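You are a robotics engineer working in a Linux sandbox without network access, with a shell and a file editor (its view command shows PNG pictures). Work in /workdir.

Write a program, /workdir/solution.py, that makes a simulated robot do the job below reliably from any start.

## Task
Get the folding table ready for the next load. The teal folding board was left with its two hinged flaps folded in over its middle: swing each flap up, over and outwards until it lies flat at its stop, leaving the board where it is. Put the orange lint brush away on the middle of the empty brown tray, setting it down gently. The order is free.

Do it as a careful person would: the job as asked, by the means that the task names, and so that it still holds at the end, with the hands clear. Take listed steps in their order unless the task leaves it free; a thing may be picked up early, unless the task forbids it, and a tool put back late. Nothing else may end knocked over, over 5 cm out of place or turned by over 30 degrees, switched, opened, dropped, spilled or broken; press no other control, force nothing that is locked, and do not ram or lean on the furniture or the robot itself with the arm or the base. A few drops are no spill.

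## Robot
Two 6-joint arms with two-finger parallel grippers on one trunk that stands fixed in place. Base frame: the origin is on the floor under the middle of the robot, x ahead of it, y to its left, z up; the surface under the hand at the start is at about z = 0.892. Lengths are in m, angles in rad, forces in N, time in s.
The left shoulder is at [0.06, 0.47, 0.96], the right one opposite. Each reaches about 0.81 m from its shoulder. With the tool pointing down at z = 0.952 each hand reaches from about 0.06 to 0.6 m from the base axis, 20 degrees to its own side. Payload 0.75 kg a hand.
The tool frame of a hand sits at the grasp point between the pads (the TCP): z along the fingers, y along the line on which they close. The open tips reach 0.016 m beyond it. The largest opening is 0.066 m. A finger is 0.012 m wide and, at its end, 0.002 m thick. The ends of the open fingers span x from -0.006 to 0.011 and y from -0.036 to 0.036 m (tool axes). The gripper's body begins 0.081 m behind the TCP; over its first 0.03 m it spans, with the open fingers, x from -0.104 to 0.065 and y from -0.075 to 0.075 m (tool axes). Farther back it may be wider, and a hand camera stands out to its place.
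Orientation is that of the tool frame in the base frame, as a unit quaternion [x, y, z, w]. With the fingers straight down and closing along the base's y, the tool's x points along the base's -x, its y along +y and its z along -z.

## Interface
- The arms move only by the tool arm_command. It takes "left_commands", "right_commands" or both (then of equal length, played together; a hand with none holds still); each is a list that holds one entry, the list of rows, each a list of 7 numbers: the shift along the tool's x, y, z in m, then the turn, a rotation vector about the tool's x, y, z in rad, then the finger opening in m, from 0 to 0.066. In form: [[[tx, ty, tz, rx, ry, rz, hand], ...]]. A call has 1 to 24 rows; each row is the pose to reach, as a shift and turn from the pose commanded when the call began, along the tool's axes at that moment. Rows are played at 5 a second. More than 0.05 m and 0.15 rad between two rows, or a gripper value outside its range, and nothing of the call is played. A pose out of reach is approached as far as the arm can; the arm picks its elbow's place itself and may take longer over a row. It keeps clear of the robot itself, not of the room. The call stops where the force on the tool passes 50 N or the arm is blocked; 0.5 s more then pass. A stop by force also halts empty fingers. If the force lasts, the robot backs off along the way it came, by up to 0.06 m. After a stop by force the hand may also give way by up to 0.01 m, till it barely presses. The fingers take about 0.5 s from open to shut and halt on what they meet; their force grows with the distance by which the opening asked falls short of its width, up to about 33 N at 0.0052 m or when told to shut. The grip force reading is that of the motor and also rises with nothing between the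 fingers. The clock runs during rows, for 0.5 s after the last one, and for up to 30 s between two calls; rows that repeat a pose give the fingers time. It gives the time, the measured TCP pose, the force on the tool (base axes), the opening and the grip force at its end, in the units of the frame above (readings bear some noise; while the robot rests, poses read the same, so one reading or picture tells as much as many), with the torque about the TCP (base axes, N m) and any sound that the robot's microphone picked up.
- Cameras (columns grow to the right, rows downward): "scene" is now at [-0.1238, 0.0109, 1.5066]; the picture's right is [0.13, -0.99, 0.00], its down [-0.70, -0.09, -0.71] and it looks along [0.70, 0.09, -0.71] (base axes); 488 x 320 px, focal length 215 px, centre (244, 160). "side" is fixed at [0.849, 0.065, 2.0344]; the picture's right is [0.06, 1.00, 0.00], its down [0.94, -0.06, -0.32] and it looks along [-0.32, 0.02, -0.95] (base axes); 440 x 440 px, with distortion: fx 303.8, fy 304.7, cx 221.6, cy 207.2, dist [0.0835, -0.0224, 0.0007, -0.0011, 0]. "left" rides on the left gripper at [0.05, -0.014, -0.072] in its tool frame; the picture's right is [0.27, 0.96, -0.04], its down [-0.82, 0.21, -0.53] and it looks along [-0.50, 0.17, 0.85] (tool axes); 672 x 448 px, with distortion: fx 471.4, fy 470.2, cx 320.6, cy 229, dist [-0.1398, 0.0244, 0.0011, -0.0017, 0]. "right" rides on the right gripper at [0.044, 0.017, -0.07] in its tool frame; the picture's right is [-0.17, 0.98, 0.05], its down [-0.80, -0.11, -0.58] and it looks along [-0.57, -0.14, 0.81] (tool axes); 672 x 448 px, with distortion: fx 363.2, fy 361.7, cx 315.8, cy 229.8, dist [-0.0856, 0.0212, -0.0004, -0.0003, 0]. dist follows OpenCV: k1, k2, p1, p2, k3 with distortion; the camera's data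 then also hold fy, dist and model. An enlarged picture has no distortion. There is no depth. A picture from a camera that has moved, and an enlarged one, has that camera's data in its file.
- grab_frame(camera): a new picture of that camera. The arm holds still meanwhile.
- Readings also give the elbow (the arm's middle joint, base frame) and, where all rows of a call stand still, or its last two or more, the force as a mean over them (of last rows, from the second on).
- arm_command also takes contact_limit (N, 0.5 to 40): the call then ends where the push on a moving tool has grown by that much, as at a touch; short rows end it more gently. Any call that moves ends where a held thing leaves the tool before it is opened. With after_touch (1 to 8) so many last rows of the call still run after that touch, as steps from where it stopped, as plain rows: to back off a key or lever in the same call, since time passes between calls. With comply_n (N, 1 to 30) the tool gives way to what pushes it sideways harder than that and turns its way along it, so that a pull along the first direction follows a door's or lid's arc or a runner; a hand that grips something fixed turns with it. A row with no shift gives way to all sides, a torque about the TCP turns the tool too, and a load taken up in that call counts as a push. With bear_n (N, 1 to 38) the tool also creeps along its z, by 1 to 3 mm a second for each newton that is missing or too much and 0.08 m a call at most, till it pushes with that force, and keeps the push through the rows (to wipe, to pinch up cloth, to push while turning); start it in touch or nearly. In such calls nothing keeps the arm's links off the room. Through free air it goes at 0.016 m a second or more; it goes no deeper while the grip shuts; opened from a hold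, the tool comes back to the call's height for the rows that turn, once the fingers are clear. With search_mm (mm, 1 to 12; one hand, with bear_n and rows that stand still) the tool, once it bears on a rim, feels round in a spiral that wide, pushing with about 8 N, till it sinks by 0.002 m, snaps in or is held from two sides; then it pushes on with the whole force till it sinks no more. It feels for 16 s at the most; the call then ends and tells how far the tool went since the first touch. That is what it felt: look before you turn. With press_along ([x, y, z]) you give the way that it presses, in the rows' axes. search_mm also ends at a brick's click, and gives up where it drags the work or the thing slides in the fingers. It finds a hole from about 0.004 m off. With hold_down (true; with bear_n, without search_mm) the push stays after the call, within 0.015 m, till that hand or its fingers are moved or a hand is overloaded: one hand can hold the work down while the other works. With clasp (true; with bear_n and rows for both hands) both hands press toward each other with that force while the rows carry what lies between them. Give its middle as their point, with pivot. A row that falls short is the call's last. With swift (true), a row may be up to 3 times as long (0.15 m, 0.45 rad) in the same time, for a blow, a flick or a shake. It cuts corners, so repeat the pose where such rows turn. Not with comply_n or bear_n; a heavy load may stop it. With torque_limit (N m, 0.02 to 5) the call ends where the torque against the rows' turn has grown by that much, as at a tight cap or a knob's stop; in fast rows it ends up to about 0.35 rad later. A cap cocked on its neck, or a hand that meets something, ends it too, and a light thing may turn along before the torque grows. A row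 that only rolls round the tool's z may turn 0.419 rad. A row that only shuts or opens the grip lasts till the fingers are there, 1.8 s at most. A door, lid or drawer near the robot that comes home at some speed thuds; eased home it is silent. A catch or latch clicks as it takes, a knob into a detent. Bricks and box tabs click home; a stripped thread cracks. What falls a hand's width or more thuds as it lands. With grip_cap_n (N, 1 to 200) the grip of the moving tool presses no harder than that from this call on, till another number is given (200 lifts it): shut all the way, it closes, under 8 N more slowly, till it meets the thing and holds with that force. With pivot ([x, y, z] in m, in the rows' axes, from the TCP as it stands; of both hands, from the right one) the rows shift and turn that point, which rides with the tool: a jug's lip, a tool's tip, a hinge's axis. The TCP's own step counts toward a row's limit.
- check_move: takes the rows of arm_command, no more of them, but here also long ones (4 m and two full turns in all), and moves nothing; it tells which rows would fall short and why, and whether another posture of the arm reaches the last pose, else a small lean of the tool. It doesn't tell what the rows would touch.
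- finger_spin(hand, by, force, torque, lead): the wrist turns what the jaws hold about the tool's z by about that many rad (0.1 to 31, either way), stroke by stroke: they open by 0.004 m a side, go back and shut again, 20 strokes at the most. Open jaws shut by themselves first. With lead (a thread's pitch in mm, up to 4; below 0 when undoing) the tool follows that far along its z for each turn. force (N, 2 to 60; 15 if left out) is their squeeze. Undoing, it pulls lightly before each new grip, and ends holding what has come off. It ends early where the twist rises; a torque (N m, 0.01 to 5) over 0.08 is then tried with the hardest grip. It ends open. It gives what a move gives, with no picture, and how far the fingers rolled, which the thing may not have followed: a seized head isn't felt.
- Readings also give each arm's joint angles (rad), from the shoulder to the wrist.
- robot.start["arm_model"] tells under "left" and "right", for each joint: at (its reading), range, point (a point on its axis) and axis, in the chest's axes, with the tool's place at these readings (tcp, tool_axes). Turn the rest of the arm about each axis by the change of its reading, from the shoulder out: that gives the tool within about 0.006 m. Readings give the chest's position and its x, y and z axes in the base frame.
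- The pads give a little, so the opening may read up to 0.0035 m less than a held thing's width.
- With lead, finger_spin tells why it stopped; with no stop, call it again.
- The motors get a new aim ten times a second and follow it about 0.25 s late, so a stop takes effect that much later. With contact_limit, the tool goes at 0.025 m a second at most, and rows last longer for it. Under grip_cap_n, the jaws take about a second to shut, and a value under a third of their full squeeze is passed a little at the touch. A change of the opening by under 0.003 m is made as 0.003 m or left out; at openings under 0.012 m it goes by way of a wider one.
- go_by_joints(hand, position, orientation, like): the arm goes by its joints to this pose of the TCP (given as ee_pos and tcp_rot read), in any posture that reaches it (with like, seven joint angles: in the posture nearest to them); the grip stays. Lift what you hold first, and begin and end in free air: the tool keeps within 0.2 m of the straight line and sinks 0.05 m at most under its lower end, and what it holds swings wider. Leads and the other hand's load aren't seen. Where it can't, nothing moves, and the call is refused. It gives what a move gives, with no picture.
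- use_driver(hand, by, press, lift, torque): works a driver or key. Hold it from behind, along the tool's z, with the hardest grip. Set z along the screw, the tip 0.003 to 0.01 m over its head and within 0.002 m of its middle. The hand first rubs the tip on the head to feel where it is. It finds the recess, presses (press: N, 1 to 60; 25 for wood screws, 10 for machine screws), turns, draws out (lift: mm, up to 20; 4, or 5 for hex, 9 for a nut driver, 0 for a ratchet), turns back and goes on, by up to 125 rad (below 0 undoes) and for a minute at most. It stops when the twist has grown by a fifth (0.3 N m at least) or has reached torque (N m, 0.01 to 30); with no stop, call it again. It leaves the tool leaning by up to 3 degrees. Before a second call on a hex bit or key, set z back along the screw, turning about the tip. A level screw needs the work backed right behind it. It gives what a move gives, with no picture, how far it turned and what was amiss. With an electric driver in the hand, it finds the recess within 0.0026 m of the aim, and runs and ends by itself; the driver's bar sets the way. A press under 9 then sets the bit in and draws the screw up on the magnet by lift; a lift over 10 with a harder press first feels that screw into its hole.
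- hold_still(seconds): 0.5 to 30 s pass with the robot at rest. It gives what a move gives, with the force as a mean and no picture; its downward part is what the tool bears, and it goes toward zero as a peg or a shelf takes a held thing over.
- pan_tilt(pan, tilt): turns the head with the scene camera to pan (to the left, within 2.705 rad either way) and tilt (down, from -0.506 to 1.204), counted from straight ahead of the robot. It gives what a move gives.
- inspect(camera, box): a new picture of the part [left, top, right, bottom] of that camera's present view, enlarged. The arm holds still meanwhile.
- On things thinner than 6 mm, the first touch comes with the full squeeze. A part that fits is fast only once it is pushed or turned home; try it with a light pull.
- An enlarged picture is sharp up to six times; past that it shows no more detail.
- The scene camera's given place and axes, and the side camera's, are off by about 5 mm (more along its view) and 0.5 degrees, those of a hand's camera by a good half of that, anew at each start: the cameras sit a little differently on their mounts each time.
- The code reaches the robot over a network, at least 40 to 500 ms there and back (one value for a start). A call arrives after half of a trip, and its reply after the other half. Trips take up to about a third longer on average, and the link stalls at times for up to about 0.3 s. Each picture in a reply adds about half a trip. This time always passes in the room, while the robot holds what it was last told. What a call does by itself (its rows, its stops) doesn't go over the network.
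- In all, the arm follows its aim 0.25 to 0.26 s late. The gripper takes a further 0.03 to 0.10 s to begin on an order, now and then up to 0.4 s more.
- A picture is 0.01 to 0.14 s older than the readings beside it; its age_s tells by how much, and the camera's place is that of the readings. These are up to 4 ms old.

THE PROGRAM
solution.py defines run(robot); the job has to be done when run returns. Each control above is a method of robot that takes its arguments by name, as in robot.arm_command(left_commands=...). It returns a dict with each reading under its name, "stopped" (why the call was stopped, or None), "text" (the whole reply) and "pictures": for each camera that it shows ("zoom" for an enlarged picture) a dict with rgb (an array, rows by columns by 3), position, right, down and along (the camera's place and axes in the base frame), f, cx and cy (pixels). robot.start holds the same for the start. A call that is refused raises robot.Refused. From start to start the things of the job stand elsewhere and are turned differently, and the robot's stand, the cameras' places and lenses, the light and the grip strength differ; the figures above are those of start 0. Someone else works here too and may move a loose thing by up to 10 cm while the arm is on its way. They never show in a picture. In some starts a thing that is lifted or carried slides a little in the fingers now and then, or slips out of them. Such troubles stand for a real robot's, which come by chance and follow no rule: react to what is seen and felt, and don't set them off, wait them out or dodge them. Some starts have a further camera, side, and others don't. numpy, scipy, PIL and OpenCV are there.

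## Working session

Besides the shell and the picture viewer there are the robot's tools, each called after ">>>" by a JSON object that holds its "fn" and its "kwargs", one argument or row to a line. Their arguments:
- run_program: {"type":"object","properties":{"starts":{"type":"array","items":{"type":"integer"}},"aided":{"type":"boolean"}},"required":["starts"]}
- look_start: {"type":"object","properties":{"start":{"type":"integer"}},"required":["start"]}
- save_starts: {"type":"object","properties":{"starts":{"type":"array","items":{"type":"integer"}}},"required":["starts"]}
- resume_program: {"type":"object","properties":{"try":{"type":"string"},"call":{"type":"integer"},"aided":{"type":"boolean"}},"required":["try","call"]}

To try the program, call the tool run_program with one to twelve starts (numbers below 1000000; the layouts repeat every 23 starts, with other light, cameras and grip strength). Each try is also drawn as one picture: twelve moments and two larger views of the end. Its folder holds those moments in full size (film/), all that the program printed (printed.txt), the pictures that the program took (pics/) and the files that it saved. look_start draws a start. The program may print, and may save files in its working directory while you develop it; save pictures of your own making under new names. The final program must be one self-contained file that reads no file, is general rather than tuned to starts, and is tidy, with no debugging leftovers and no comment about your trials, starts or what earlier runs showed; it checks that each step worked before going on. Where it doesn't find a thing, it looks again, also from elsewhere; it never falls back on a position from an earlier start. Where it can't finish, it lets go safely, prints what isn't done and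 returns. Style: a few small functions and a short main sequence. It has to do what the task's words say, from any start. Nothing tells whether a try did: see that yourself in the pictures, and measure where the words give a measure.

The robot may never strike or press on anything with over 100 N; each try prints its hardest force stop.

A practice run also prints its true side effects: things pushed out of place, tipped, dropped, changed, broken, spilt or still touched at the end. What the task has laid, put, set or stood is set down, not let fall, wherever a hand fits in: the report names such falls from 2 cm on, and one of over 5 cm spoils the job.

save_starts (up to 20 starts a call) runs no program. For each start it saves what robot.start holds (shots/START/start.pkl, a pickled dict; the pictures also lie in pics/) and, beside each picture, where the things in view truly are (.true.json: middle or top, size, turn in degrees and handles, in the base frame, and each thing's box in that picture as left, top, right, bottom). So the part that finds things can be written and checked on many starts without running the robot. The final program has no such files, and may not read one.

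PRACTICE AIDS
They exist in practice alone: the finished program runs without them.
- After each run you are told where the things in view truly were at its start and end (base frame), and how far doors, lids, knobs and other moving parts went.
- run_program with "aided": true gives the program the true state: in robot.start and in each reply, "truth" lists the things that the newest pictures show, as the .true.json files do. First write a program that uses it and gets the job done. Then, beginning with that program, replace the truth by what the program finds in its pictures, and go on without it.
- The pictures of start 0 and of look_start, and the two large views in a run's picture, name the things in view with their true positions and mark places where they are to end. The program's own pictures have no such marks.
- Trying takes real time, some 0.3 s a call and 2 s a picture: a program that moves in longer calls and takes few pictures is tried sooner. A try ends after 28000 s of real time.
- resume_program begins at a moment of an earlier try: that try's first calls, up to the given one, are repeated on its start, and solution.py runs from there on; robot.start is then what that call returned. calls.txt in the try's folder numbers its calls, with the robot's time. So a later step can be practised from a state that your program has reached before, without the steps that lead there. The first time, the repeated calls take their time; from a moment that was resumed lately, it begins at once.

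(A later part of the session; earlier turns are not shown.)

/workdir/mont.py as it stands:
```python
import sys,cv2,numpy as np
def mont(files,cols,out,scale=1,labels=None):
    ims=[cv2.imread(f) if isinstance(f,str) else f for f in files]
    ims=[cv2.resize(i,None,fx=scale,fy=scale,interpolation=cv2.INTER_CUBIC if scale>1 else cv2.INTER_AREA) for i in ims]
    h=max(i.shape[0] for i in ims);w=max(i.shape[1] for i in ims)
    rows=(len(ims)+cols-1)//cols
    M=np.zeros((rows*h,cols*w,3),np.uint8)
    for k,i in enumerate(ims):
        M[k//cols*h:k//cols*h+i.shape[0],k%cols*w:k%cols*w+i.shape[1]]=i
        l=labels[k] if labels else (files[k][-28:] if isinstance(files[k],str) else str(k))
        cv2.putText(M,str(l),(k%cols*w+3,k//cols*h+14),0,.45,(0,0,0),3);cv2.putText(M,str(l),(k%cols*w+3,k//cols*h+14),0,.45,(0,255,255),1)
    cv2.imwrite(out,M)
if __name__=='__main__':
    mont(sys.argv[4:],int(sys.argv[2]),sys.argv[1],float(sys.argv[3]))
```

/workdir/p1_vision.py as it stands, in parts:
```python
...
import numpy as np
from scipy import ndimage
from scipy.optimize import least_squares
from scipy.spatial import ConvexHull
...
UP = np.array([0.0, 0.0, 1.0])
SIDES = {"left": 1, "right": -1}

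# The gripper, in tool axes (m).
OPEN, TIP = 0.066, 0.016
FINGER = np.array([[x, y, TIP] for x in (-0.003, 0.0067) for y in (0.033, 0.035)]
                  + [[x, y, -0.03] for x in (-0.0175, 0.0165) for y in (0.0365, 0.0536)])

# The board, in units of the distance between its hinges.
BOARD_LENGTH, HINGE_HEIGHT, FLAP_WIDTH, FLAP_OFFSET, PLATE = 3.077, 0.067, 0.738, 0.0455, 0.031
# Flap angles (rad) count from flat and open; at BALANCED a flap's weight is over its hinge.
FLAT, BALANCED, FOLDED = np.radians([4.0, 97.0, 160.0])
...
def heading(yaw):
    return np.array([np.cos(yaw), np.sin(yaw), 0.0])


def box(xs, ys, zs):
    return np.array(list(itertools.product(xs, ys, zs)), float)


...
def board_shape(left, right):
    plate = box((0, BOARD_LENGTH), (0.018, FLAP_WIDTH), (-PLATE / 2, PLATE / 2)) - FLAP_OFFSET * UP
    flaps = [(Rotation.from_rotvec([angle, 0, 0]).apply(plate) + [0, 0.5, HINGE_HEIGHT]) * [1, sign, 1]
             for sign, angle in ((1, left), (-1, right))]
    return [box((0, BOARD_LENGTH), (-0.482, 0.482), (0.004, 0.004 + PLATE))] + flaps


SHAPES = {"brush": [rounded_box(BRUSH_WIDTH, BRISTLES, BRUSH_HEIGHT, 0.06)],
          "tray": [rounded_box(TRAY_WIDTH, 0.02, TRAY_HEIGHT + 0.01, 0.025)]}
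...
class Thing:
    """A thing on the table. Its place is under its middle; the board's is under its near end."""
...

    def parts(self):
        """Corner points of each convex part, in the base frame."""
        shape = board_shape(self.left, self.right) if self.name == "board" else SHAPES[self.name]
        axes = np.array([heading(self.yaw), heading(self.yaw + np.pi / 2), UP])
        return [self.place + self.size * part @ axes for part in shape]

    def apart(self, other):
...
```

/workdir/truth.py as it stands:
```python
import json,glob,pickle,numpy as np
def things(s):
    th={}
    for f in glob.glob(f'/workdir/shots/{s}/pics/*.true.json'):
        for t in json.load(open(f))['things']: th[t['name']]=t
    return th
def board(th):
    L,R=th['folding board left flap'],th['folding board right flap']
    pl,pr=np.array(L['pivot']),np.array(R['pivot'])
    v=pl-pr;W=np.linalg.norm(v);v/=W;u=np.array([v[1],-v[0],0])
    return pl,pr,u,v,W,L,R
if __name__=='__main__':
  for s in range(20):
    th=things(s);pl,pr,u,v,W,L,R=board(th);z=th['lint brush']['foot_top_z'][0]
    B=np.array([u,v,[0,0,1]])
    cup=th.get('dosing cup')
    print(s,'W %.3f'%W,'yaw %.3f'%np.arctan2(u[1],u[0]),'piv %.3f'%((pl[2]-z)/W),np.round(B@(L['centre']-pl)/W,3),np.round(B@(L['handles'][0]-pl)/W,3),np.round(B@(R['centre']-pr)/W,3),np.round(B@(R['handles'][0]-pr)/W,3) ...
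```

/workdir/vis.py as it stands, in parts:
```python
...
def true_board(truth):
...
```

```bash
cd /workdir && python3 mont.py v/a.png 3 0.7 runs/004_start0/pics/005_left.png runs/004_start0/pics/008_left.png runs/004_start0/pics/010_left.png runs/004_start0/pics/018_left.png runs/004_start0/pics/023_left.png runs/004_start0/pics/003_zoom.png; python3 -c "
from truth import *; from vis import true_board
np.set_printoptions(precision=3,suppress=True,linewidth=200)
for s in range(20):
    th=things(s); b=true_board(th); print(s,b[0],'%.2f %.3f'%b[1:],'brush',th['lint brush']['centre'][:2],th['lint brush']['yaw'],th['lint brush']['size'][0],'tray',th['amenity tray']['centre'][:2],th['amenity tray']['yaw'],[ (k,t['centre'][:2]) for k,t in th.items() if 'flap' not in k and k not in ('lint brush','amenity tray','laundry token')])
"; cat runs/004_start0/calls.txt | head -20; tail -30 runs/004_start0/printed.txt | cut -c1-300
```

```text
0 [0.582 0.371 0.892] 0.03 0.166 brush [0.512, 0.216] -95.0 0.131 tray [0.409, -0.02] 145.0 [('sock pair', [0.436, 0.688])]
1 [0.583 0.096 0.801] 0.04 0.150 brush [0.442, -0.004] 172.0 0.12 tray [0.442, -0.182] -172.0 [('sock pair', [0.444, 0.381])]
2 [0.556 0.161 0.81 ] 0.12 0.160 brush [0.461, 0.042] -86.0 0.121 tray [0.501, -0.252] -16.0 [('sock pair', [0.405, 0.439]), ('room key card', [0.673, -0.197]), ('dosing cup', [0.713, -0.069])]
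3 [ 0.529 -0.399  0.924] -0.08 0.181 brush [0.406, -0.514] -128.0 0.119 tray [0.416, -0.763] -104.0 [('sock pair', [0.428, -0.061]), ('face cloth', [0.49, 0.205])]
4 [0.553 0.023 0.813] -0.10 0.158 brush [0.5, -0.053] -88.0 0.119 tray [0.366, -0.297] 42.0 [('sock pair', [0.47, 0.322]), ('room key card', [0.616, -0.361])]
5 [0.556 0.365 0.908] 0.11 0.186 brush [0.345, 0.308] 165.0 0.133 tray [0.518, 0.067] -71.0 [('sock pair', [0.401, 0.679])]
6 [ 0.56  -0.32   0.908] -0.04 0.180 brush [0.49, -0.473] -168.0 0.135 tray [0.355, -0.79] 134.0 [('face cloth', [0.501, 0.279]), ('sock pair', [0.437, -0.143])]
7 [0.522 0.1   0.835] 0.01 0.162 brush [0.369, -0.011] 179.0 0.108 tray [0.362, -0.243] 129.0 [('sock pair', [0.399, 0.397]), ('room key card', [0.536, -0.31])]
8 [0.586 0.103 0.808] 0.08 0.161 brush [0.451, 0.069] 49.0 0.114 tray [0.475, -0.246] 108.0 [('sock pair', [0.453, 0.384]), ('room key card', [0.616, -0.201])]
9 [0.56  0.09  0.874] -0.05 0.177 brush [0.371, -0.16] 8.0 0.123 tray [0.367, -0.339] -96.0 [('sock pair', [0.457, 0.412]), ('room key card', [0.556, -0.375])]
10 [0.568 0.148 0.809] 0.00 0.165 brush [0.423, 0.089] 39.0 0.115 tray [0.466, -0.192] 10.0 [('sock pair', [0.46, 0.439]), ('room key card', [0.65, -0.267]), ('dosing cup', [0.729, -0.051])]
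11 [0.583 0.121 0.877] -0.02 0.159 brush [0.513, 0.011] -137.0 0.114 tray [0.447, -0.231] -88.0 [('sock pair', [0.443, 0.439]), ('room key card', [0.573, -0.163])]
12 [0.533 0.18  0.82 ] 0.08 0.150 brush [0.408, 0.037] -159.0 0.109 tray [0.369, -0.138] -80.0 [('sock pair', [0.378, 0.463]), ('room key card', [0.615, -0.123])]
13 [0.552 0.365 0.911] 0.01 0.164 brush [0.406, 0.375] -124.0 0.125 tray [0.348, -0.047] -94.0 [('sock pair', [0.4, 0.687]), ('dollar coin', [0.64, -0.331]), ('quarter coin', [0.666, -0.39]), ('coin tray', [0.628, -0.311])]
14 [0.554 0.061 0.806] -0.01 0.159 brush [0.395, 0.011] -158.0 0.12 tray [0.401, -0.274] -162.0 [('sock pair', [0.444, 0.352]), ('room key card', [0.59, -0.376]), ('dosing cup', [0.704, -0.169])]
15 [0.53  0.132 0.889] 0.03 0.172 brush [0.345, -0.009] 109.0 0.121 tray [0.348, -0.297] 27.0 [('sock pair', [0.392, 0.448]), ('room key card', [0.575, -0.289]), ('dosing cup', [0.651, -0.149])]
16 [0.519 0.129 0.789] 0.09 0.145 brush [0.344, 0.007] 167.0 0.113 tray [0.419, -0.269] 169.0 [('sock pair', [0.364, 0.403]), ('room key card', [0.52, -0.13])]
17 [0.584 0.059 0.83 ] -0.11 0.153 brush [0.516, 0.093] -3.0 0.122 tray [0.386, -0.266] 62.0 [('sock pair', [0.488, 0.368]), ('room key card', [0.546, -0.235])]
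18 [0.562 0.127 0.802] -0.06 0.163 brush [0.508, -0.003] 177.0 0.119 tray [0.368, -0.271] 68.0 [('sock pair', [0.475, 0.42]), ('room key card', [0.651, -0.3]), ('dosing cup', [0.672, -0.095])]
19 [0.605 0.106 0.829] -0.10 0.154 brush [0.471, 0.151] 157.0 0.115 tray [0.389, -0.246] -151.0 [('sock pair', [0.489, 0.274])]
1 1.0 s go_by_joints
2 2.0 s go_by_joints
3 2.3 s inspect
4 5.0 s arm_command
5 5.2 s grab_frame
6 6.9 s arm_command
7 7.1 s grab_frame
8 9.6 s arm_command
9 9.8 s grab_frame
10 13.7 s arm_command
11 13.9 s grab_frame
12 16.1 s arm_command
13 16.4 s grab_frame
14 20.0 s arm_command
15 20.3 s grab_frame
16 23.9 s arm_command
17 24.2 s grab_frame
18 28.1 s arm_command
19 28.3 s grab_frame
20 30.8 s arm_command
left t 34.1 err [-0.0017  0.0023 -0.0001] moved [-0.154  0.202  0.469 -0.073 -1.548  0.086] last [-0.0073  0.0492  0.017  -0.0214 -0.1328  0.0297] lag [-0.0058  0.0046  0.0016  0.0126 -0.0169 -0.0174] None []
left t 36.1 err [-0.0013  0.0005 -0.0015] moved [ 0.011  0.145  0.02  -0.15  -0.164  0.162] last [ 0.0022  0.0249  0.0003 -0.0446 -0.0244  0.0462] lag [-0.0031  0.0009 -0.0024  0.0114 -0.0077 -0.0187] None []
left t 38.2 err [-0.0043 -0.0001 -0.0069] moved [ 0.012  0.103 -0.131  0.004  0.037  0.   ] last [ 0.0022  0.0144 -0.0211 -0.0006  0.007   0.0017] lag [ 0.0014 -0.0015 -0.0147 -0.0129  0.0001  0.0106] None []
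     [('right flap', 140.8, [0.84, 0.295, 0.903]), ('left flap', 160.0, [0.836, 0.461, 0.903])]
left t 40.5 err [-0.0032  0.0043 -0.0111] moved [-0.061  0.    -0.058  0.279  0.061 -0.32 ] last [-0.0114 -0.0005 -0.0103  0.0368  0.0112 -0.0431] lag [-0.0073 -0.0082 -0.0138 -0.0015 -0.0017  0.0002] None []
     [('right flap', 132.0, [0.841, 0.294, 0.903]), ('left flap', 160.0, [0.837, 0.46, 0.903])]
left t 43.0 err [-0.003   0.0027 -0.0139] moved [-0.077  0.    -0.068  0.166  0.084 -0.2  ] last [-0.0103 -0.     -0.0107  0.0176  0.0126 -0.0227] lag [-0.0035 -0.0135 -0.0146 -0.0014 -0.0023 -0.0039] None []
     [('right flap', 111.0, [0.841, 0.294, 0.903]), ('left flap', 160.0, [0.837, 0.46, 0.903])]
left t 45.0 err [-0.0006 -0.0013 -0.0089] moved [ 0.031  0.     0.019 -0.067 -0.035  0.084] last [ 0.0097 -0.0001  0.0084 -0.0217 -0.0097  0.0267] lag [ 0.004  -0.0148  0.0014 -0.012  -0.0071  0.0093] None []
     [('right flap', 117.6, [0.841, 0.294, 0.903]), ('left flap', 160.0, [0.837, 0.46, 0.903])]
left t 47.5 err [-0.0031  0.0027 -0.0098] moved [-0.073  0.    -0.052  0.138  0.068 -0.177] last [-0.0111  0.0021 -0.0109  0.0165  0.0114 -0.0218] lag [-0.0022 -0.0047 -0.0167 -0.0017 -0.0001 -0.0017] None []
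     [('right flap', 100.5, [0.841, 0.294, 0.903]), ('left flap', 160.0, [0.837, 0.46, 0.903])]
left t 49.2 err [-0.0022  0.0029 -0.0076] moved [-0.031  0.012 -0.033  0.049  0.028 -0.068] last [-0.011   0.0042 -0.0094  0.0166  0.0083 -0.0219] lag [-0.0044 -0.0045 -0.0112  0.0023 -0.0037 -0.0029] None []
     [('right flap', 92.4, [0.841, 0.294, 0.903]), ('left flap', 160.0, [0.837, 0.46, 0.903])]
left t 50.7 err [-0.0025  0.0028 -0.0077] moved [-0.027  0.011 -0.018  0.038  0.014 -0.049] last [-0.0123  0.006  -0.0101  0.0185  0.0081 -0.0245] lag [-0.0021 -0.0036 -0.0132  0.0024 -0.0018 -0.0041] None []
     [('right flap', 86.8, [0.841, 0.294, 0.903]), ('left flap', 160.0, [0.837, 0.46, 0.903])]
left t 52.2 err [-0.0027  0.0026 -0.0085] moved [-0.024  0.014 -0.017  0.041  0.012 -0.052] last [-0.0121  0.0071 -0.0097  0.018   0.007  -0.0239] lag [-0.0024 -0.0036 -0.0153 -0.0017 -0.     -0.001 ] None []
     [('right flap', 51.2, [0.841, 0.294, 0.903]), ('left flap', 160.0, [0.837, 0.46, 0.903])]
left t 53.7 err [-0.002   0.0036 -0.0079] moved [-0.021  0.016 -0.019  0.029  0.012 -0.042] last [-0.0117  0.008  -0.0092  0.0176  0.0059 -0.0234] lag [-0.005  -0.0037 -0.0143  0.0054 -0.0005 -0.0069] None ['heard: thud']
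     [('right flap', -0.0, [0.841, 0.294, 0.903]), ('left flap', 160.0, [0.837, 0.46, 0.903])]
left t 55.4 err [-0.0023  0.003  -0.0088] moved [-0.035  0.027 -0.025  0.056  0.014 -0.073] last [-0.011   0.0091 -0.0086  0.0169  0.0046 -0.0226] lag [-0.0034 -0.0038 -0.0141  0.0024 -0.0016 -0.0041] None []
     [('right flap', -0.0, [0.841, 0.294, 0.903]), ('left flap', 160.0, [0.837, 0.46, 0.903])]
, 0.0, 1.553, -0.002, 1.862, 0.0]
right_elbow: [0.043, -0.47, 1.265]
chest position: [-0.0, 0.0001, 0.96]
chest axes: [[1.0, 0.0, 0.0], [0.0, 1.0, 0.0], [0.0, 0.0, 1.0]]
head pan, tilt: [0.131, 0.785]
     [('right flap', -0.0, [0.841, 0.294, 0.903]), ('left flap', 160.0, [0.837, 0.46, 0.903])]
left t 63.3 err [ 0.0046 -0.0015 -0.0103] moved [ 0.449 -0.527 -0.078 -0.513  1.419  0.644] last [ 0.0383 -0.0087 -0.0196  0.0028  0.0741  0.0297] lag [ 0.005  -0.0255 -0.012   0.      0.0061  0.005 ] None []
     [('right flap', -0.0, [0.841, 0.294, 0.903]), ('left flap', 160.0, [0.837, 0.46, 0.903])]
```

View /workdir/v/a.png

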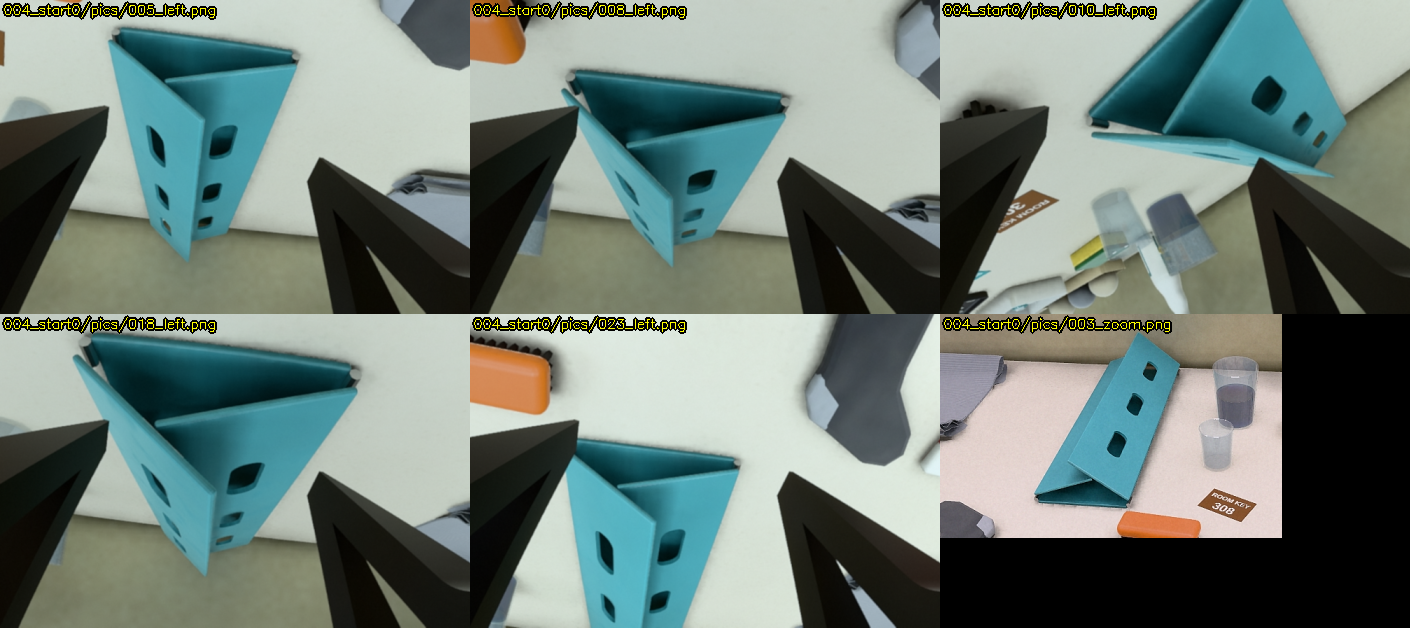

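```bash
cd /workdir && python3 - <<'E'
import pickle,numpy as np
for s in range(20):
    st=pickle.load(open(f'shots/{s}/start.pkl','rb'))
    m=st['arm_model']['left']
    print(s,st['chest position'],st['head pan, tilt'],st['pictures']['scene']['position'],st['pictures']['scene']['f'],st['left_ee_pos'],st['right_ee_pos'],[j['point'] for j in m['joints'][:2]] if 'joints' in m else list(m)[:5])
E
python3 - <<'E'
import re
p='/workdir/p1_vision.py'; s=open(p).read()
s=s.replace('''# The gripper, in tool axes (m).
''','''# The arm (m, rad). Joints: waist, shoulder, elbow, forearm roll, wrist bend, tool roll.
SHOULDER, REST = np.array([0.06, 0.47, 0.96]), np.array([0.0, -0.33, 1.45, 0.0, 2.0, 0.0])
UPPER_ARM, FOREARM, HAND, CRANK = 0.3059, 0.3, 0.1998, 0.196
JOINT_LOW, JOINT_HIGH = np.array([[-2.0, -1.7, 0.52, -2.6, 0.25, -3.0], [2.0, 1.19, 2.9, 2.6, 2.15, 3.0]])

# The gripper, in tool axes (m).
''')
s=s.replace('''for y in (0.0365, 0.0536)])
''','''for y in (0.0365, 0.0536)])
BODY = np.array([[x, y, z] for x in (-0.022, 0.022) for y in np.linspace(-0.075, 0.075, 7) for z in (-0.081, -0.11)]
                + [[x, y, z] for x, z in ((-0.104, -0.081), (-0.06, -0.081), (-0.11, -0.13), (0.065, -0.06),
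                                          (0.065, -0.11), (-0.04, -0.2), (0.04, -0.2)) for y in (-0.035, 0, 0.035)])
''')
s=s.replace("from scipy import ndimage\n","")
open(p,'w').write(s)
E
cat > p2_motion.py <<'E'


# ---------------------------------------------------------------- planning

def shoulder(side):
    return SHOULDER * [1, SIDES[side], 1]


def tool_poses(side, joints):
    waist, lift, elbow, *wrist = np.atleast_2d(joints).T[:6]
    upper_arm, forearm = (Rotation.from_euler("ZY", np.c_[waist, lift + bend]) for bend in (CRANK, elbow))
    turns = forearm * Rotation.from_euler("ZYZ", np.transpose(wrist))
    return shoulder(side) + upper_arm.apply(UPPER_ARM * UP) + forearm.apply(FOREARM * UP) + turns.apply(HAND * UP), turns


def postures(side, places, turns):
    x, y, z = np.atleast_2d(places - turns.apply(HAND * UP) - shoulder(side)).T
    bend = np.arccos(np.clip((x * x + y * y + z * z - UPPER_ARM ** 2 - FOREARM ** 2) / (2 * UPPER_ARM * FOREARM), -1, 1))
    lean = np.arctan2(np.hypot(x, y), z) - np.arctan2(FOREARM * np.sin(bend), UPPER_ARM + FOREARM * np.cos(bend))
    wrist = Rotation.from_euler("ZY", np.c_[np.arctan2(y, x), lean + bend]).inv() * turns
    return np.c_[np.arctan2(y, x), lean - CRANK, bend + CRANK, wrist.as_euler("ZYZ")]


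def tightness(margin, ample):
    """A cost that is 0 for an ample margin, 1 for none, and prohibitive beyond."""
    return np.maximum(1 - margin / ample, 0) ** 2 + IMPOSSIBLE * (margin < 0)


def strain(side, places, turns):
    joints = postures(side, places, turns)
    return tightness(np.minimum(joints - JOINT_LOW, JOINT_HIGH - joints), 0.3).sum(axis=1)


def carried(points, places, turns):
    """Where points of the tool lie at each of the poses."""
    return np.atleast_2d(places)[:, None] + points @ turns.as_matrix().transpose(0, 2, 1)


def finger_points(openings):
    finger = np.vstack([FINGER, (FINGER[:4] + FINGER[4:]) / 2])
    finger = finger - np.reshape(OPEN - openings, (-1, 1, 1)) * [0, 0.5, 0]
    return np.concatenate([finger, finger * [1, -1, 1]], axis=1)


def clearance(points, parts):
    faces = [ConvexHull(part).equations for part in parts]
    return np.min([(points @ face[:, :3].T + face[:, 3]).max(axis=2).min(axis=1) for face in faces], axis=0)


def crowding(places, turns, board, others=()):
    """How near the gripper's body comes to the board, to what may stand beside it and to what lies on the table."""
    body = carried(BODY, places, turns)
    beside = board.placed(box((0.4, 4), (-3, 3), (0, 0.7)))
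    above_table = body[..., 2].min(axis=1) - board.place[2] - 0.02
    return 2 * tightness(np.minimum(clearance(body, [beside, *board.parts(), *others]) - 0.005, above_table), 0.02)


def plan_view(side, board):
    """A pose from which the hand's camera sees the board's near end past the fingers."""
    target = board.place + 0.02 * UP
    toward = target - shoulder(side)
    share, dip, distance = box(np.linspace(0.4, 1, 4), np.linspace(0.8, 1.3, 6), np.linspace(0.2, 0.5, 11)).T
    turns = Rotation.from_euler("ZY", np.c_[share * np.arctan2(toward[1], toward[0]), np.pi / 2 + dip])
    places = target - distance[:, None] * turns.apply([-0.15, 0, 1])
    best = np.argmin(strain(side, places, turns) + 5 * distance + (dip - 1.1) ** 2 + 0.2 * share)
    return places[best], turns[best]


def grasp_poses(place, yaws, holds):
    return np.broadcast_to(place, (len(holds), 3)), Rotation.from_euler("Z", np.reshape(yaws, (-1, 1))) * holds


def grasp_cost(side, place, turns, board):
    fingers = carried(finger_points(OPEN), place, turns)
    return (np.max([strain(side, place + way, turns) for way in (0, -turns.apply(HOVER * UP), LIFT * UP)], axis=0)
            + crowding(place, turns, board) + tightness(clearance(fingers, board.parts()) + 0.008, 0.02))


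def plan_drop(side, holds, height, goal, board):
    """For each way to hold the brush: the least cost of setting it down along the goal, and its yaw then."""
    askew = np.tile(np.linspace(-1, 1, 7), 2)
    yaws = goal.yaw + np.repeat([0, np.pi], 7) + askew * (0.45 if goal.name == "tray" else 1.3)
    costs = [grasp_cost(side, goal.place + height * UP, Rotation.from_euler("Z", yaw) * holds, board) + 0.5 * off ** 2
             for yaw, off in zip(yaws, askew)]
    return np.min(costs, axis=0), yaws[np.argmin(costs, axis=0)]


def plan_grasp(brush, goal, board):
    """The arm that best takes the brush to the goal, and its tool's orientation relative to the brush."""
    end, cant, lean = box((0, np.pi), np.linspace(-0.15, 0.15, 5), np.linspace(-0.7, 0.7, 15)).T
    holds, height = Rotation.from_euler("ZXY", np.c_[end, cant, np.pi + lean]), GRIP_HEIGHT * brush.size
    plans = []
    for side in SIDES:
        costs = (grasp_cost(side, brush.place + height * UP, Rotation.from_euler("Z", brush.yaw) * holds, board)
                 + plan_drop(side, holds, height, goal, board)[0] + 1.5 * lean ** 2 + 40 * cant ** 2)
        plans.append((costs.min(), side, holds[[costs.argmin()]]))
    return min(plans)


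def fork_poses(board, flap, angle, aims, flip, play):
    """For fingers along each of the aims: how they hold a flap's near outer corner between them with some play.

    Gives the poses, the openings that this takes, and the shifts that draw the fingers off the flap.
    """
    along, outward = heading(board.yaw), SIDES[flap] * heading(board.yaw + np.pi / 2)
    radial, normal = outward * np.cos(angle) + UP * np.sin(angle), UP * np.cos(angle) - outward * np.sin(angle)
    corner = board.place + board.size * (outward / 2 + HINGE_HEIGHT * UP + FLAP_WIDTH * radial - FLAP_OFFSET * normal)
    sine = (aims @ normal)[:, None]
    cosine = np.sqrt(1 + 1e-9 - sine ** 2)
    inward, closing = (aims - sine * normal) / cosine, flip * (normal - sine * aims) / cosine
    across_edges = inward @ np.c_[along, -radial]
    depth = ((OVERLAP + 0.007 * abs(across_edges[:, ::-1])) / np.maximum(across_edges, 0.01)).min(axis=1, keepdims=True)
    rise = depth * sine / cosine
    needed = (play + PLATE * board.size + abs(rise)) / cosine
    stagger = np.minimum(needed, OPEN) * abs(sine)
    tips = (corner + OVERLAP * (along - radial) + normal * rise / 2
            + stagger * (inward / 2 + radial * np.minimum(across_edges[:, 1:], 0)))
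    places, turns = tips - TIP * aims, Rotation.from_matrix(np.dstack([np.cross(closing, aims), closing, aims]))
    lowest = carried(finger_points(np.minimum(needed, OPEN)), places, turns)[..., 2].min(axis=1)
    places[:, 2] += np.maximum(board.place[2] + 0.002 - lowest, 0)
    return places, turns, needed[:, 0], -inward * (depth + 0.012)


def plan_swing(side, board, flap, angles, flip, others):
    """The least cost of leading a flap through the angles, and the fingers' direction at each."""
    yaws, dips, _ = box(np.linspace(-1.5, 1.5, 31), np.linspace(0.1, 1.4, 14), [0]).T
    aims = Rotation.from_euler("ZY", np.c_[yaws, dips]).apply([1, 0, 0])
    fixed = [part for part, name in zip(board.parts(), ("middle", *SIDES)) if name != flap]
    totals, before, links = 0, None, []
    for angle, play in [(angles[0], WIDE_PLAY)] + [(angle, PLAY) for angle in angles]:
        places, turns, openings, away = fork_poses(board, flap, angle, aims, flip, play)
        joints = postures(side, places, turns)
        if before is not None:
            steps = totals[:, None] + 2 * cdist(before, joints, "sqeuclidean")
            links.append(steps.argmin(axis=0))
            totals = steps.min(axis=0)
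        totals = totals + tightness(OPEN + 0.005 - openings, 0.04)
        for at in [places, places + away] if angle in angles[[0, -1]] else [places]:
            fingers = carried(finger_points(np.minimum(openings, OPEN)), at, turns)
            totals += (strain(side, at, turns) + crowding(at, turns, replace(board, **{flap: angle}), others)
                       + tightness(clearance(fingers, fixed + others), 0.012))
        before = joints
    chosen = [totals.argmin()]
    for link in links[::-1]:
        chosen.insert(0, link[chosen[0]])
    return totals.min(), aims[chosen]
E
cat > t_plan.py <<'E'
import time
exec(open('p1_vision.py').read()); IMPOSSIBLE=1000; HOVER,LIFT,GRIP_HEIGHT=0.06,0.035,0.205; OVERLAP,PLAY,WIDE_PLAY=0.018,0.012,0.024
exec(open('p2_motion.py').read())
from truth import things; from vis import true_board
np.set_printoptions(precision=2,suppress=True,linewidth=220)
for s in range(20):
    th=things(s); board=Thing('board',*true_board(th)); z=board.place[2]
    brush,tray=[Thing(n,np.r_[th[k]['centre'][:2],z],np.radians(th[k]['yaw']),th[k]['size'][0]) for n,k in (('brush','lint brush'),('tray','amenity tray'))]
    t0=time.time(); c,side,h=plan_grasp(brush,tray,board); print(s,board.place,'grasp %.2f'%c,side,h.as_euler('ZXY')[0],'%.1fs'%(time.time()-t0),end=' ')
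    others=replace(brush,place=tray.place+.004*UP,yaw=tray.yaw).parts(); t0=time.time()
    for flap in ('right','left'):
        a0=getattr(board,flap); print('|',flap,end=' ')
        for a,b in ((a0,0),(a0,1.63),(1.69,0)):
            ang=np.linspace(a,b,int(abs(a-b)/.18)+2)
            r=min((plan_swing(sd,board,flap,ang,f,others)[0],sd[0],f) for sd in SIDES for f in (1,-1)); print('%.1f%s%+d'%r,end=' ')
        board=replace(board,**{flap:0})
    print('%.1fs'%(time.time()-t0))
E
python3 t_plan.py
```

```text
0 [-0.0, 0.0001, 0.96] [0.131, 0.785] [-0.1238  0.0109  1.5066] 215.2 [0.3668, 0.4509, 1.1213] [0.2999, -0.4706, 1.1571] ['at', 'range', 'point', 'axis', 'slides']
1 [0.0001, 0.0001, 0.9601] [0.113, 0.782] [-0.1236  0.0095  1.5068] 218.6 [0.3669, 0.2017, 1.046] [0.267, -0.1132, 1.0818] ['at', 'range', 'point', 'axis', 'slides']
2 [0.0, 0.0002, 0.9598] [0.07, 0.63] [-0.1169  0.0062  1.5201] 200.6 [0.3114, 0.1701, 1.095] [0.3338, -0.118, 1.0337] ['at', 'range', 'point', 'axis', 'slides']
3 [0.0, -0.0001, 0.96] [-0.524, 0.532] [-0.1262 -0.0467  1.5291] 234.7 [0.3003, 0.4701, 1.1572] [0.2585, -0.3287, 1.2117] ['at', 'range', 'point', 'axis', 'slides']
4 [0.0001, -0.0, 0.96] [-0.129, 0.887] [-0.1292 -0.0102  1.4983] 223.5 [0.2763, 0.0869, 1.0557] [0.3264, -0.1369, 1.0349] ['at', 'range', 'point', 'axis', 'slides']
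5 [-0.0001, 0.0, 0.9599] [0.208, 0.754] [-0.1235  0.0176  1.5092] 198.9 [0.2654, 0.3593, 1.1525] [0.3004, -0.47, 1.1581] ['at', 'range', 'point', 'axis', 'slides']
6 [-0.0001, -0.0, 0.96] [-0.559, 0.73] [-0.1337 -0.0458  1.5112] 186.9 [0.3001, 0.4699, 1.1582] [0.2567, -0.3307, 1.184] ['at', 'range', 'point', 'axis', 'slides']
7 [-0.0, 0.0001, 0.9599] [-0.157, 0.702] [-0.1205 -0.0137  1.5137] 196.4 [0.3582, 0.2166, 1.0602] [0.2743, -0.0956, 1.1] ['at', 'range', 'point', 'axis', 'slides']
8 [-0.0, 0.0001, 0.9599] [-0.024, 0.778] [-0.1229 -0.0021  1.5071] 182.0 [0.325, 0.1416, 1.0327] [0.3453, -0.0778, 1.0304] ['at', 'range', 'point', 'axis', 'slides']
9 [-0.0002, -0.0, 0.96] [-0.185, 0.7] [-0.1208 -0.0162  1.5139] 228.6 [0.2714, 0.1031, 1.1101] [0.3098, -0.172, 1.1102] ['at', 'range', 'point', 'axis', 'slides']
10 [-0.0, -0.0, 0.9598] [-0.234, 0.705] [-0.1219 -0.0203  1.5134] 214.5 [0.3023, 0.1852, 1.0872] [0.3495, -0.0598, 1.0345] ['at', 'range', 'point', 'axis', 'slides']
11 [0.0001, 0.0001, 0.9598] [-0.269, 0.785] [-0.1262 -0.0223  1.5066] 190.6 [0.3106, 0.1713, 1.1015] [0.2722, -0.1006, 1.1] ['at', 'range', 'point', 'axis', 'slides']
12 [0.0001, 0.0001, 0.9602] [0.112, 0.84] [-0.1264  0.009   1.502 ] 239.6 [0.3334, 0.2537, 1.1069] [0.2805, -0.0741, 1.074] ['at', 'range', 'point', 'axis', 'slides']
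13 [-0.0001, 0.0001, 0.9601] [0.124, 0.93] [-0.1317  0.0095  1.4949] 233.0 [0.3346, 0.4307, 1.1397] [0.3002, -0.471, 1.1579] ['at', 'range', 'point', 'axis', 'slides']
14 [0.0001, -0.0002, 0.96] [0.012, 0.93] [-1.3110e-01  9.0000e-04  1.4949e+00] 252.1 [0.3128, 0.1668, 1.0549] [0.3346, -0.1161, 1.0285] ['at', 'range', 'point', 'axis', 'slides']
15 [0.0, 0.0001, 0.9601] [-0.014, 0.925] [-1.3080e-01 -1.0000e-03  1.4954e+00] 198.2 [0.2572, 0.1338, 1.1456] [0.2811, -0.0719, 1.121] ['at', 'range', 'point', 'axis', 'slides']
16 [0.0, -0.0, 0.9599] [-0.241, 0.979] [-0.1362 -0.0175  1.4913] 219.6 [0.3644, 0.2055, 1.0415] [0.2712, -0.1026, 1.0712] ['at', 'range', 'point', 'axis', 'slides']
17 [-0.0001, -0.0001, 0.9601] [-0.23, 0.723] [-0.1225 -0.0198  1.5119] 219.4 [0.3309, 0.127, 1.047] [0.2705, -0.1066, 1.1106] ['at', 'range', 'point', 'axis', 'slides']
18 [0.0001, 0.0002, 0.9601] [-0.323, 0.695] [-0.1236 -0.0278  1.5143] 189.4 [0.3582, 0.2164, 1.0593] [0.3338, -0.1175, 1.0273] ['at', 'range', 'point', 'axis', 'slides']
19 [0.0001, 0.0, 0.9599] [-0.079, 0.984] [-0.1346 -0.0057  1.491 ] 207.7 [0.263, 0.1238, 1.0876] [0.2794, -0.0783, 1.097] ['at', 'range', 'point', 'axis', 'slides']Traceback (most recent call last):
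  File "/workdir/t_plan.py", line 9, in <module>
    t0=time.time(); c,side,h=plan_grasp(brush,tray,board); print(s,board.place,'grasp %.2f'%c,side,h.as_euler('ZXY')[0],'%.1fs'%(time.time()-t0),end=' ')
                             ~~~~~~~~~~^^^^^^^^^^^^^^^^^^
  File "<string>", line 94, in plan_grasp
  File "<string>", line 76, in grasp_cost
  File "<string>", line 53, in crowding
AttributeError: 'Thing' object has no attribute 'placed'. Did you mean: 'place'?
```

```bash
cd /workdir && python3 - <<'E'
p='/workdir/p1_vision.py'; s=open(p).read()
s=s.replace('''    def parts(self):
        """Corner points of each convex part, in the base frame."""
        shape = board_shape(self.left, self.right) if self.name == "board" else SHAPES[self.name]
        axes = np.array([heading(self.yaw), heading(self.yaw + np.pi / 2), UP])
        return [self.place + self.size * part @ axes for part in shape]
''','''    def at_height(self, height, eye):
        """The thing that looks the same from the eye but stands at that height."""
        scale = (height - eye[2]) / (self.place[2] - eye[2])
        return replace(self, place=eye + scale * (self.place - eye), size=scale * self.size)

    def placed(self, points):
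        return self.place + self.size * points @ np.array([heading(self.yaw), heading(self.yaw + np.pi / 2), UP])

    def parts(self):
        """Corner points of each convex part, in the base frame."""
        shape = board_shape(self.left, self.right) if self.name == "board" else SHAPES[self.name]
        return [self.placed(part) for part in shape]
''')
open(p,'w').write(s)
E
python3 t_plan.py
```

```text
0 [0.58 0.37 0.89] grasp 0.14 left [-0.    0.    2.84] 0.3s | right 1.7l+1 0.0l+1 1.4l+1 | left 2.3l-1 0.2l+1 1.3l-1 15.0s
1 [0.58 0.1  0.8 ] grasp 0.20 right [-0.    0.   -2.84] 0.1s | right 3017.5r+1 0.2l+1 2.1r-1 | left 3.6l+1 0.8l-1 2.2l+1 14.5s
2 [0.56 0.16 0.81] grasp 0.67 right [-0.    0.07 -2.64] 0.2s | right 7.0l+1 0.1l+1 4.2r+1 | left 3.0l+1 0.5l-1 2.1l+1 16.1s
3 [ 0.53 -0.4   0.92] grasp 0.00 right [-0.    0.    3.14] 0.2s | right 2.0r+1 0.1r+1 1.3r+1 | left 2.6r-1 0.3r-1 1.4r-1 14.1s
4 [0.55 0.02 0.81] grasp 0.36 right [-0.    0.   -2.84] 0.2s | right 3.0r-1 0.4l-1 1.7r-1 | left 3.7l-1 1.0l-1 2.1l+1 12.4s
5 [0.56 0.36 0.91] grasp 0.24 left [3.14 0.   2.74] 0.2s | right 3.5l+1 0.1l+1 3.0l+1 | left 2.3l-1 0.2l+1 1.4l-1 13.9s
6 [ 0.56 -0.32  0.91] grasp 0.00 right [3.14 0.   3.14] 0.3s | right 2.1r+1 0.1r+1 1.4r+1 | left 2.7r-1 0.5r-1 1.5r-1 16.7s
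7 [0.52 0.1  0.84] grasp 0.00 right [-0.    0.    3.14] 0.2s | right 3.5r+1 0.1l+1 1.6r-1 | left 2.9l+1 0.5l-1 2.0l+1 13.0s
8 [0.59 0.1  0.81] grasp 0.43 right [-0.    0.    2.64] 0.2s | right 3016.9r+1 0.3l-1 2.0r+1 | left 2.9l+1 0.7l-1 2.0l+1 16.2s
9 [0.56 0.09 0.87] grasp 0.00 right [-0.    0.    3.14] 0.2s | right 3.6r+1 0.3l-1 1.5r+1 | left 3.0l-1 0.4l-1 2.0l+1 16.0s
10 [0.57 0.15 0.81] grasp 0.55 right [-0.    0.    2.64] 0.2s | right 8.1l+1 0.1l+1 2.5r+1 | left 3.2l+1 0.5l-1 2.4l+1 15.1s
11 [0.58 0.12 0.88] grasp 0.48 right [3.14 0.   2.64] 0.3s | right 1015.2l+1 0.2l-1 1.7r+1 | left 3.0l-1 0.6l-1 2.1l-1 14.2s
12 [0.53 0.18 0.82] grasp 0.14 right [-0.    0.   -2.84] 0.2s | right 3.0l+1 0.1l+1 2.6l+1 | left 3.2l+1 0.4l+1 2.4l+1 16.1s
13 [0.55 0.37 0.91] grasp 0.15 left [-0.    0.    2.84] 0.1s | right 1.7l+1 0.0l+1 1.4l+1 | left 2.3l-1 0.2l+1 1.3l-1 15.8s
14 [0.55 0.06 0.81] grasp 0.03 right [3.14 0.   3.04] 0.2s | right 3.9r+1 0.2l+1 1.7r-1 | left 3.1l+1 0.8l-1 2.0l+1 16.5s
15 [0.53 0.13 0.89] grasp 0.01 right [-0.    0.    3.04] 0.2s | right 6.2l+1 0.2l+1 1.5r+1 | left 2.6l+1 0.3l-1 2.0l+1 16.4s
16 [0.52 0.13 0.79] grasp 0.00 right [-0.    0.    3.14] 0.2s | right 5.6l+1 0.1l+1 1.8r-1 | left 3.1l+1 0.5l+1 2.2l+1 13.8s
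17 [0.58 0.06 0.83] grasp 2005.74 right [-0.    0.    3.04] 0.2s | right 5.9r+1 0.3l-1 1.6r-1 | left 3.5l-1 0.9l-1 2.3l+1 16.0s
18 [0.56 0.13 0.8 ] grasp 0.77 right [-0.   -0.07 -2.64] 0.2s | right 8.6l+1 0.1l+1 1.9r-1 | left 3.4l+1 0.5l+1 2.6l+1 14.2s
19 [0.61 0.11 0.83] grasp 2005.78 right [-0.    0.    3.14] 0.2s | right 6027.0l+1 0.2l+1 2.1r+1 | left 3.5l-1 0.7l-1 2.5l+1 16.1s
```

```bash
cd /workdir && python3 - <<'E'
import pickle,numpy as np,cv2
def white(p):
    im=cv2.GaussianBlur(np.float32(p['rgb']),(0,0),.8); pa=im.min(2); return np.round(np.median(im[pa>=np.percentile(pa,85)],0)).astype(int).tolist(), round(float(im.mean()))
for s in (0,4,7):
    L=pickle.load(open(f'runs/004_start{s}/log.pkl','rb'))
    print(s,{k:white(p) for k,p in L[0][1]['pictures'].items()})
    for e in L:
        if e[0] in('hand','zoom') and e[1]!='side': print('  ',e[0],e[1],white(list(e[2]['pictures'].values())[0]))
E
```

```text
0 {'scene': ([227, 212, 208], 123), 'right': ([255, 255, 234], 170), 'left': ([200, 210, 202], 133), 'side': ([254, 252, 255], 192)}
   zoom scene ([229, 213, 210], 164)
   hand left ([205, 215, 206], 129)
   hand left ([195, 205, 196], 123)
   hand left ([199, 209, 199], 122)
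   hand left ([198, 208, 199], 129)
   hand left ([215, 226, 218], 147)
   hand left ([196, 206, 197], 117)
   hand left ([203, 213, 205], 129)
   hand left ([220, 231, 221], 146)
   zoom scene ([229, 213, 210], 157)
4 {'scene': ([236, 243, 215], 108), 'right': ([239, 254, 226], 147), 'left': ([255, 253, 226], 143), 'side': ([227, 224, 189], 141)}
   zoom scene ([233, 240, 210], 161)
   hand left ([228, 216, 191], 103)
   hand left ([254, 245, 217], 111)
   hand left ([253, 241, 214], 112)
   hand left ([230, 219, 194], 113)
   hand left ([254, 244, 218], 137)
   hand left ([255, 247, 218], 107)
   hand left ([250, 238, 213], 127)
   hand left ([230, 219, 194], 118)
   hand right ([228, 243, 215], 118)
   hand right ([206, 220, 194], 102)
   hand right ([215, 229, 202], 116)
   hand right ([225, 240, 213], 102)
   hand right ([215, 228, 202], 107)
   hand right ([216, 231, 204], 107)
   hand right ([209, 222, 197], 123)
   zoom scene ([232, 239, 210], 141)
7 {'scene': ([235, 225, 212], 114), 'right': ([227, 235, 231], 145), 'left': ([243, 237, 235], 142), 'side': ([245, 236, 223], 152)}
   zoom scene ([235, 226, 212], 160)
   hand left ([210, 205, 203], 116)
   hand left ([237, 231, 228], 130)
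   hand left ([226, 221, 219], 120)
   hand left ([215, 210, 207], 116)
   hand left ([230, 225, 225], 142)
   hand left ([217, 212, 210], 119)
   hand left ([232, 227, 227], 133)
   hand left ([234, 229, 227], 140)
   hand right ([228, 236, 231], 130)
   hand right ([236, 244, 239], 138)
   hand right ([234, 242, 238], 124)
   hand right ([228, 236, 232], 126)
   hand right ([245, 253, 248], 131)
   hand right ([241, 250, 245], 147)
   zoom scene ([235, 226, 212], 160)
```

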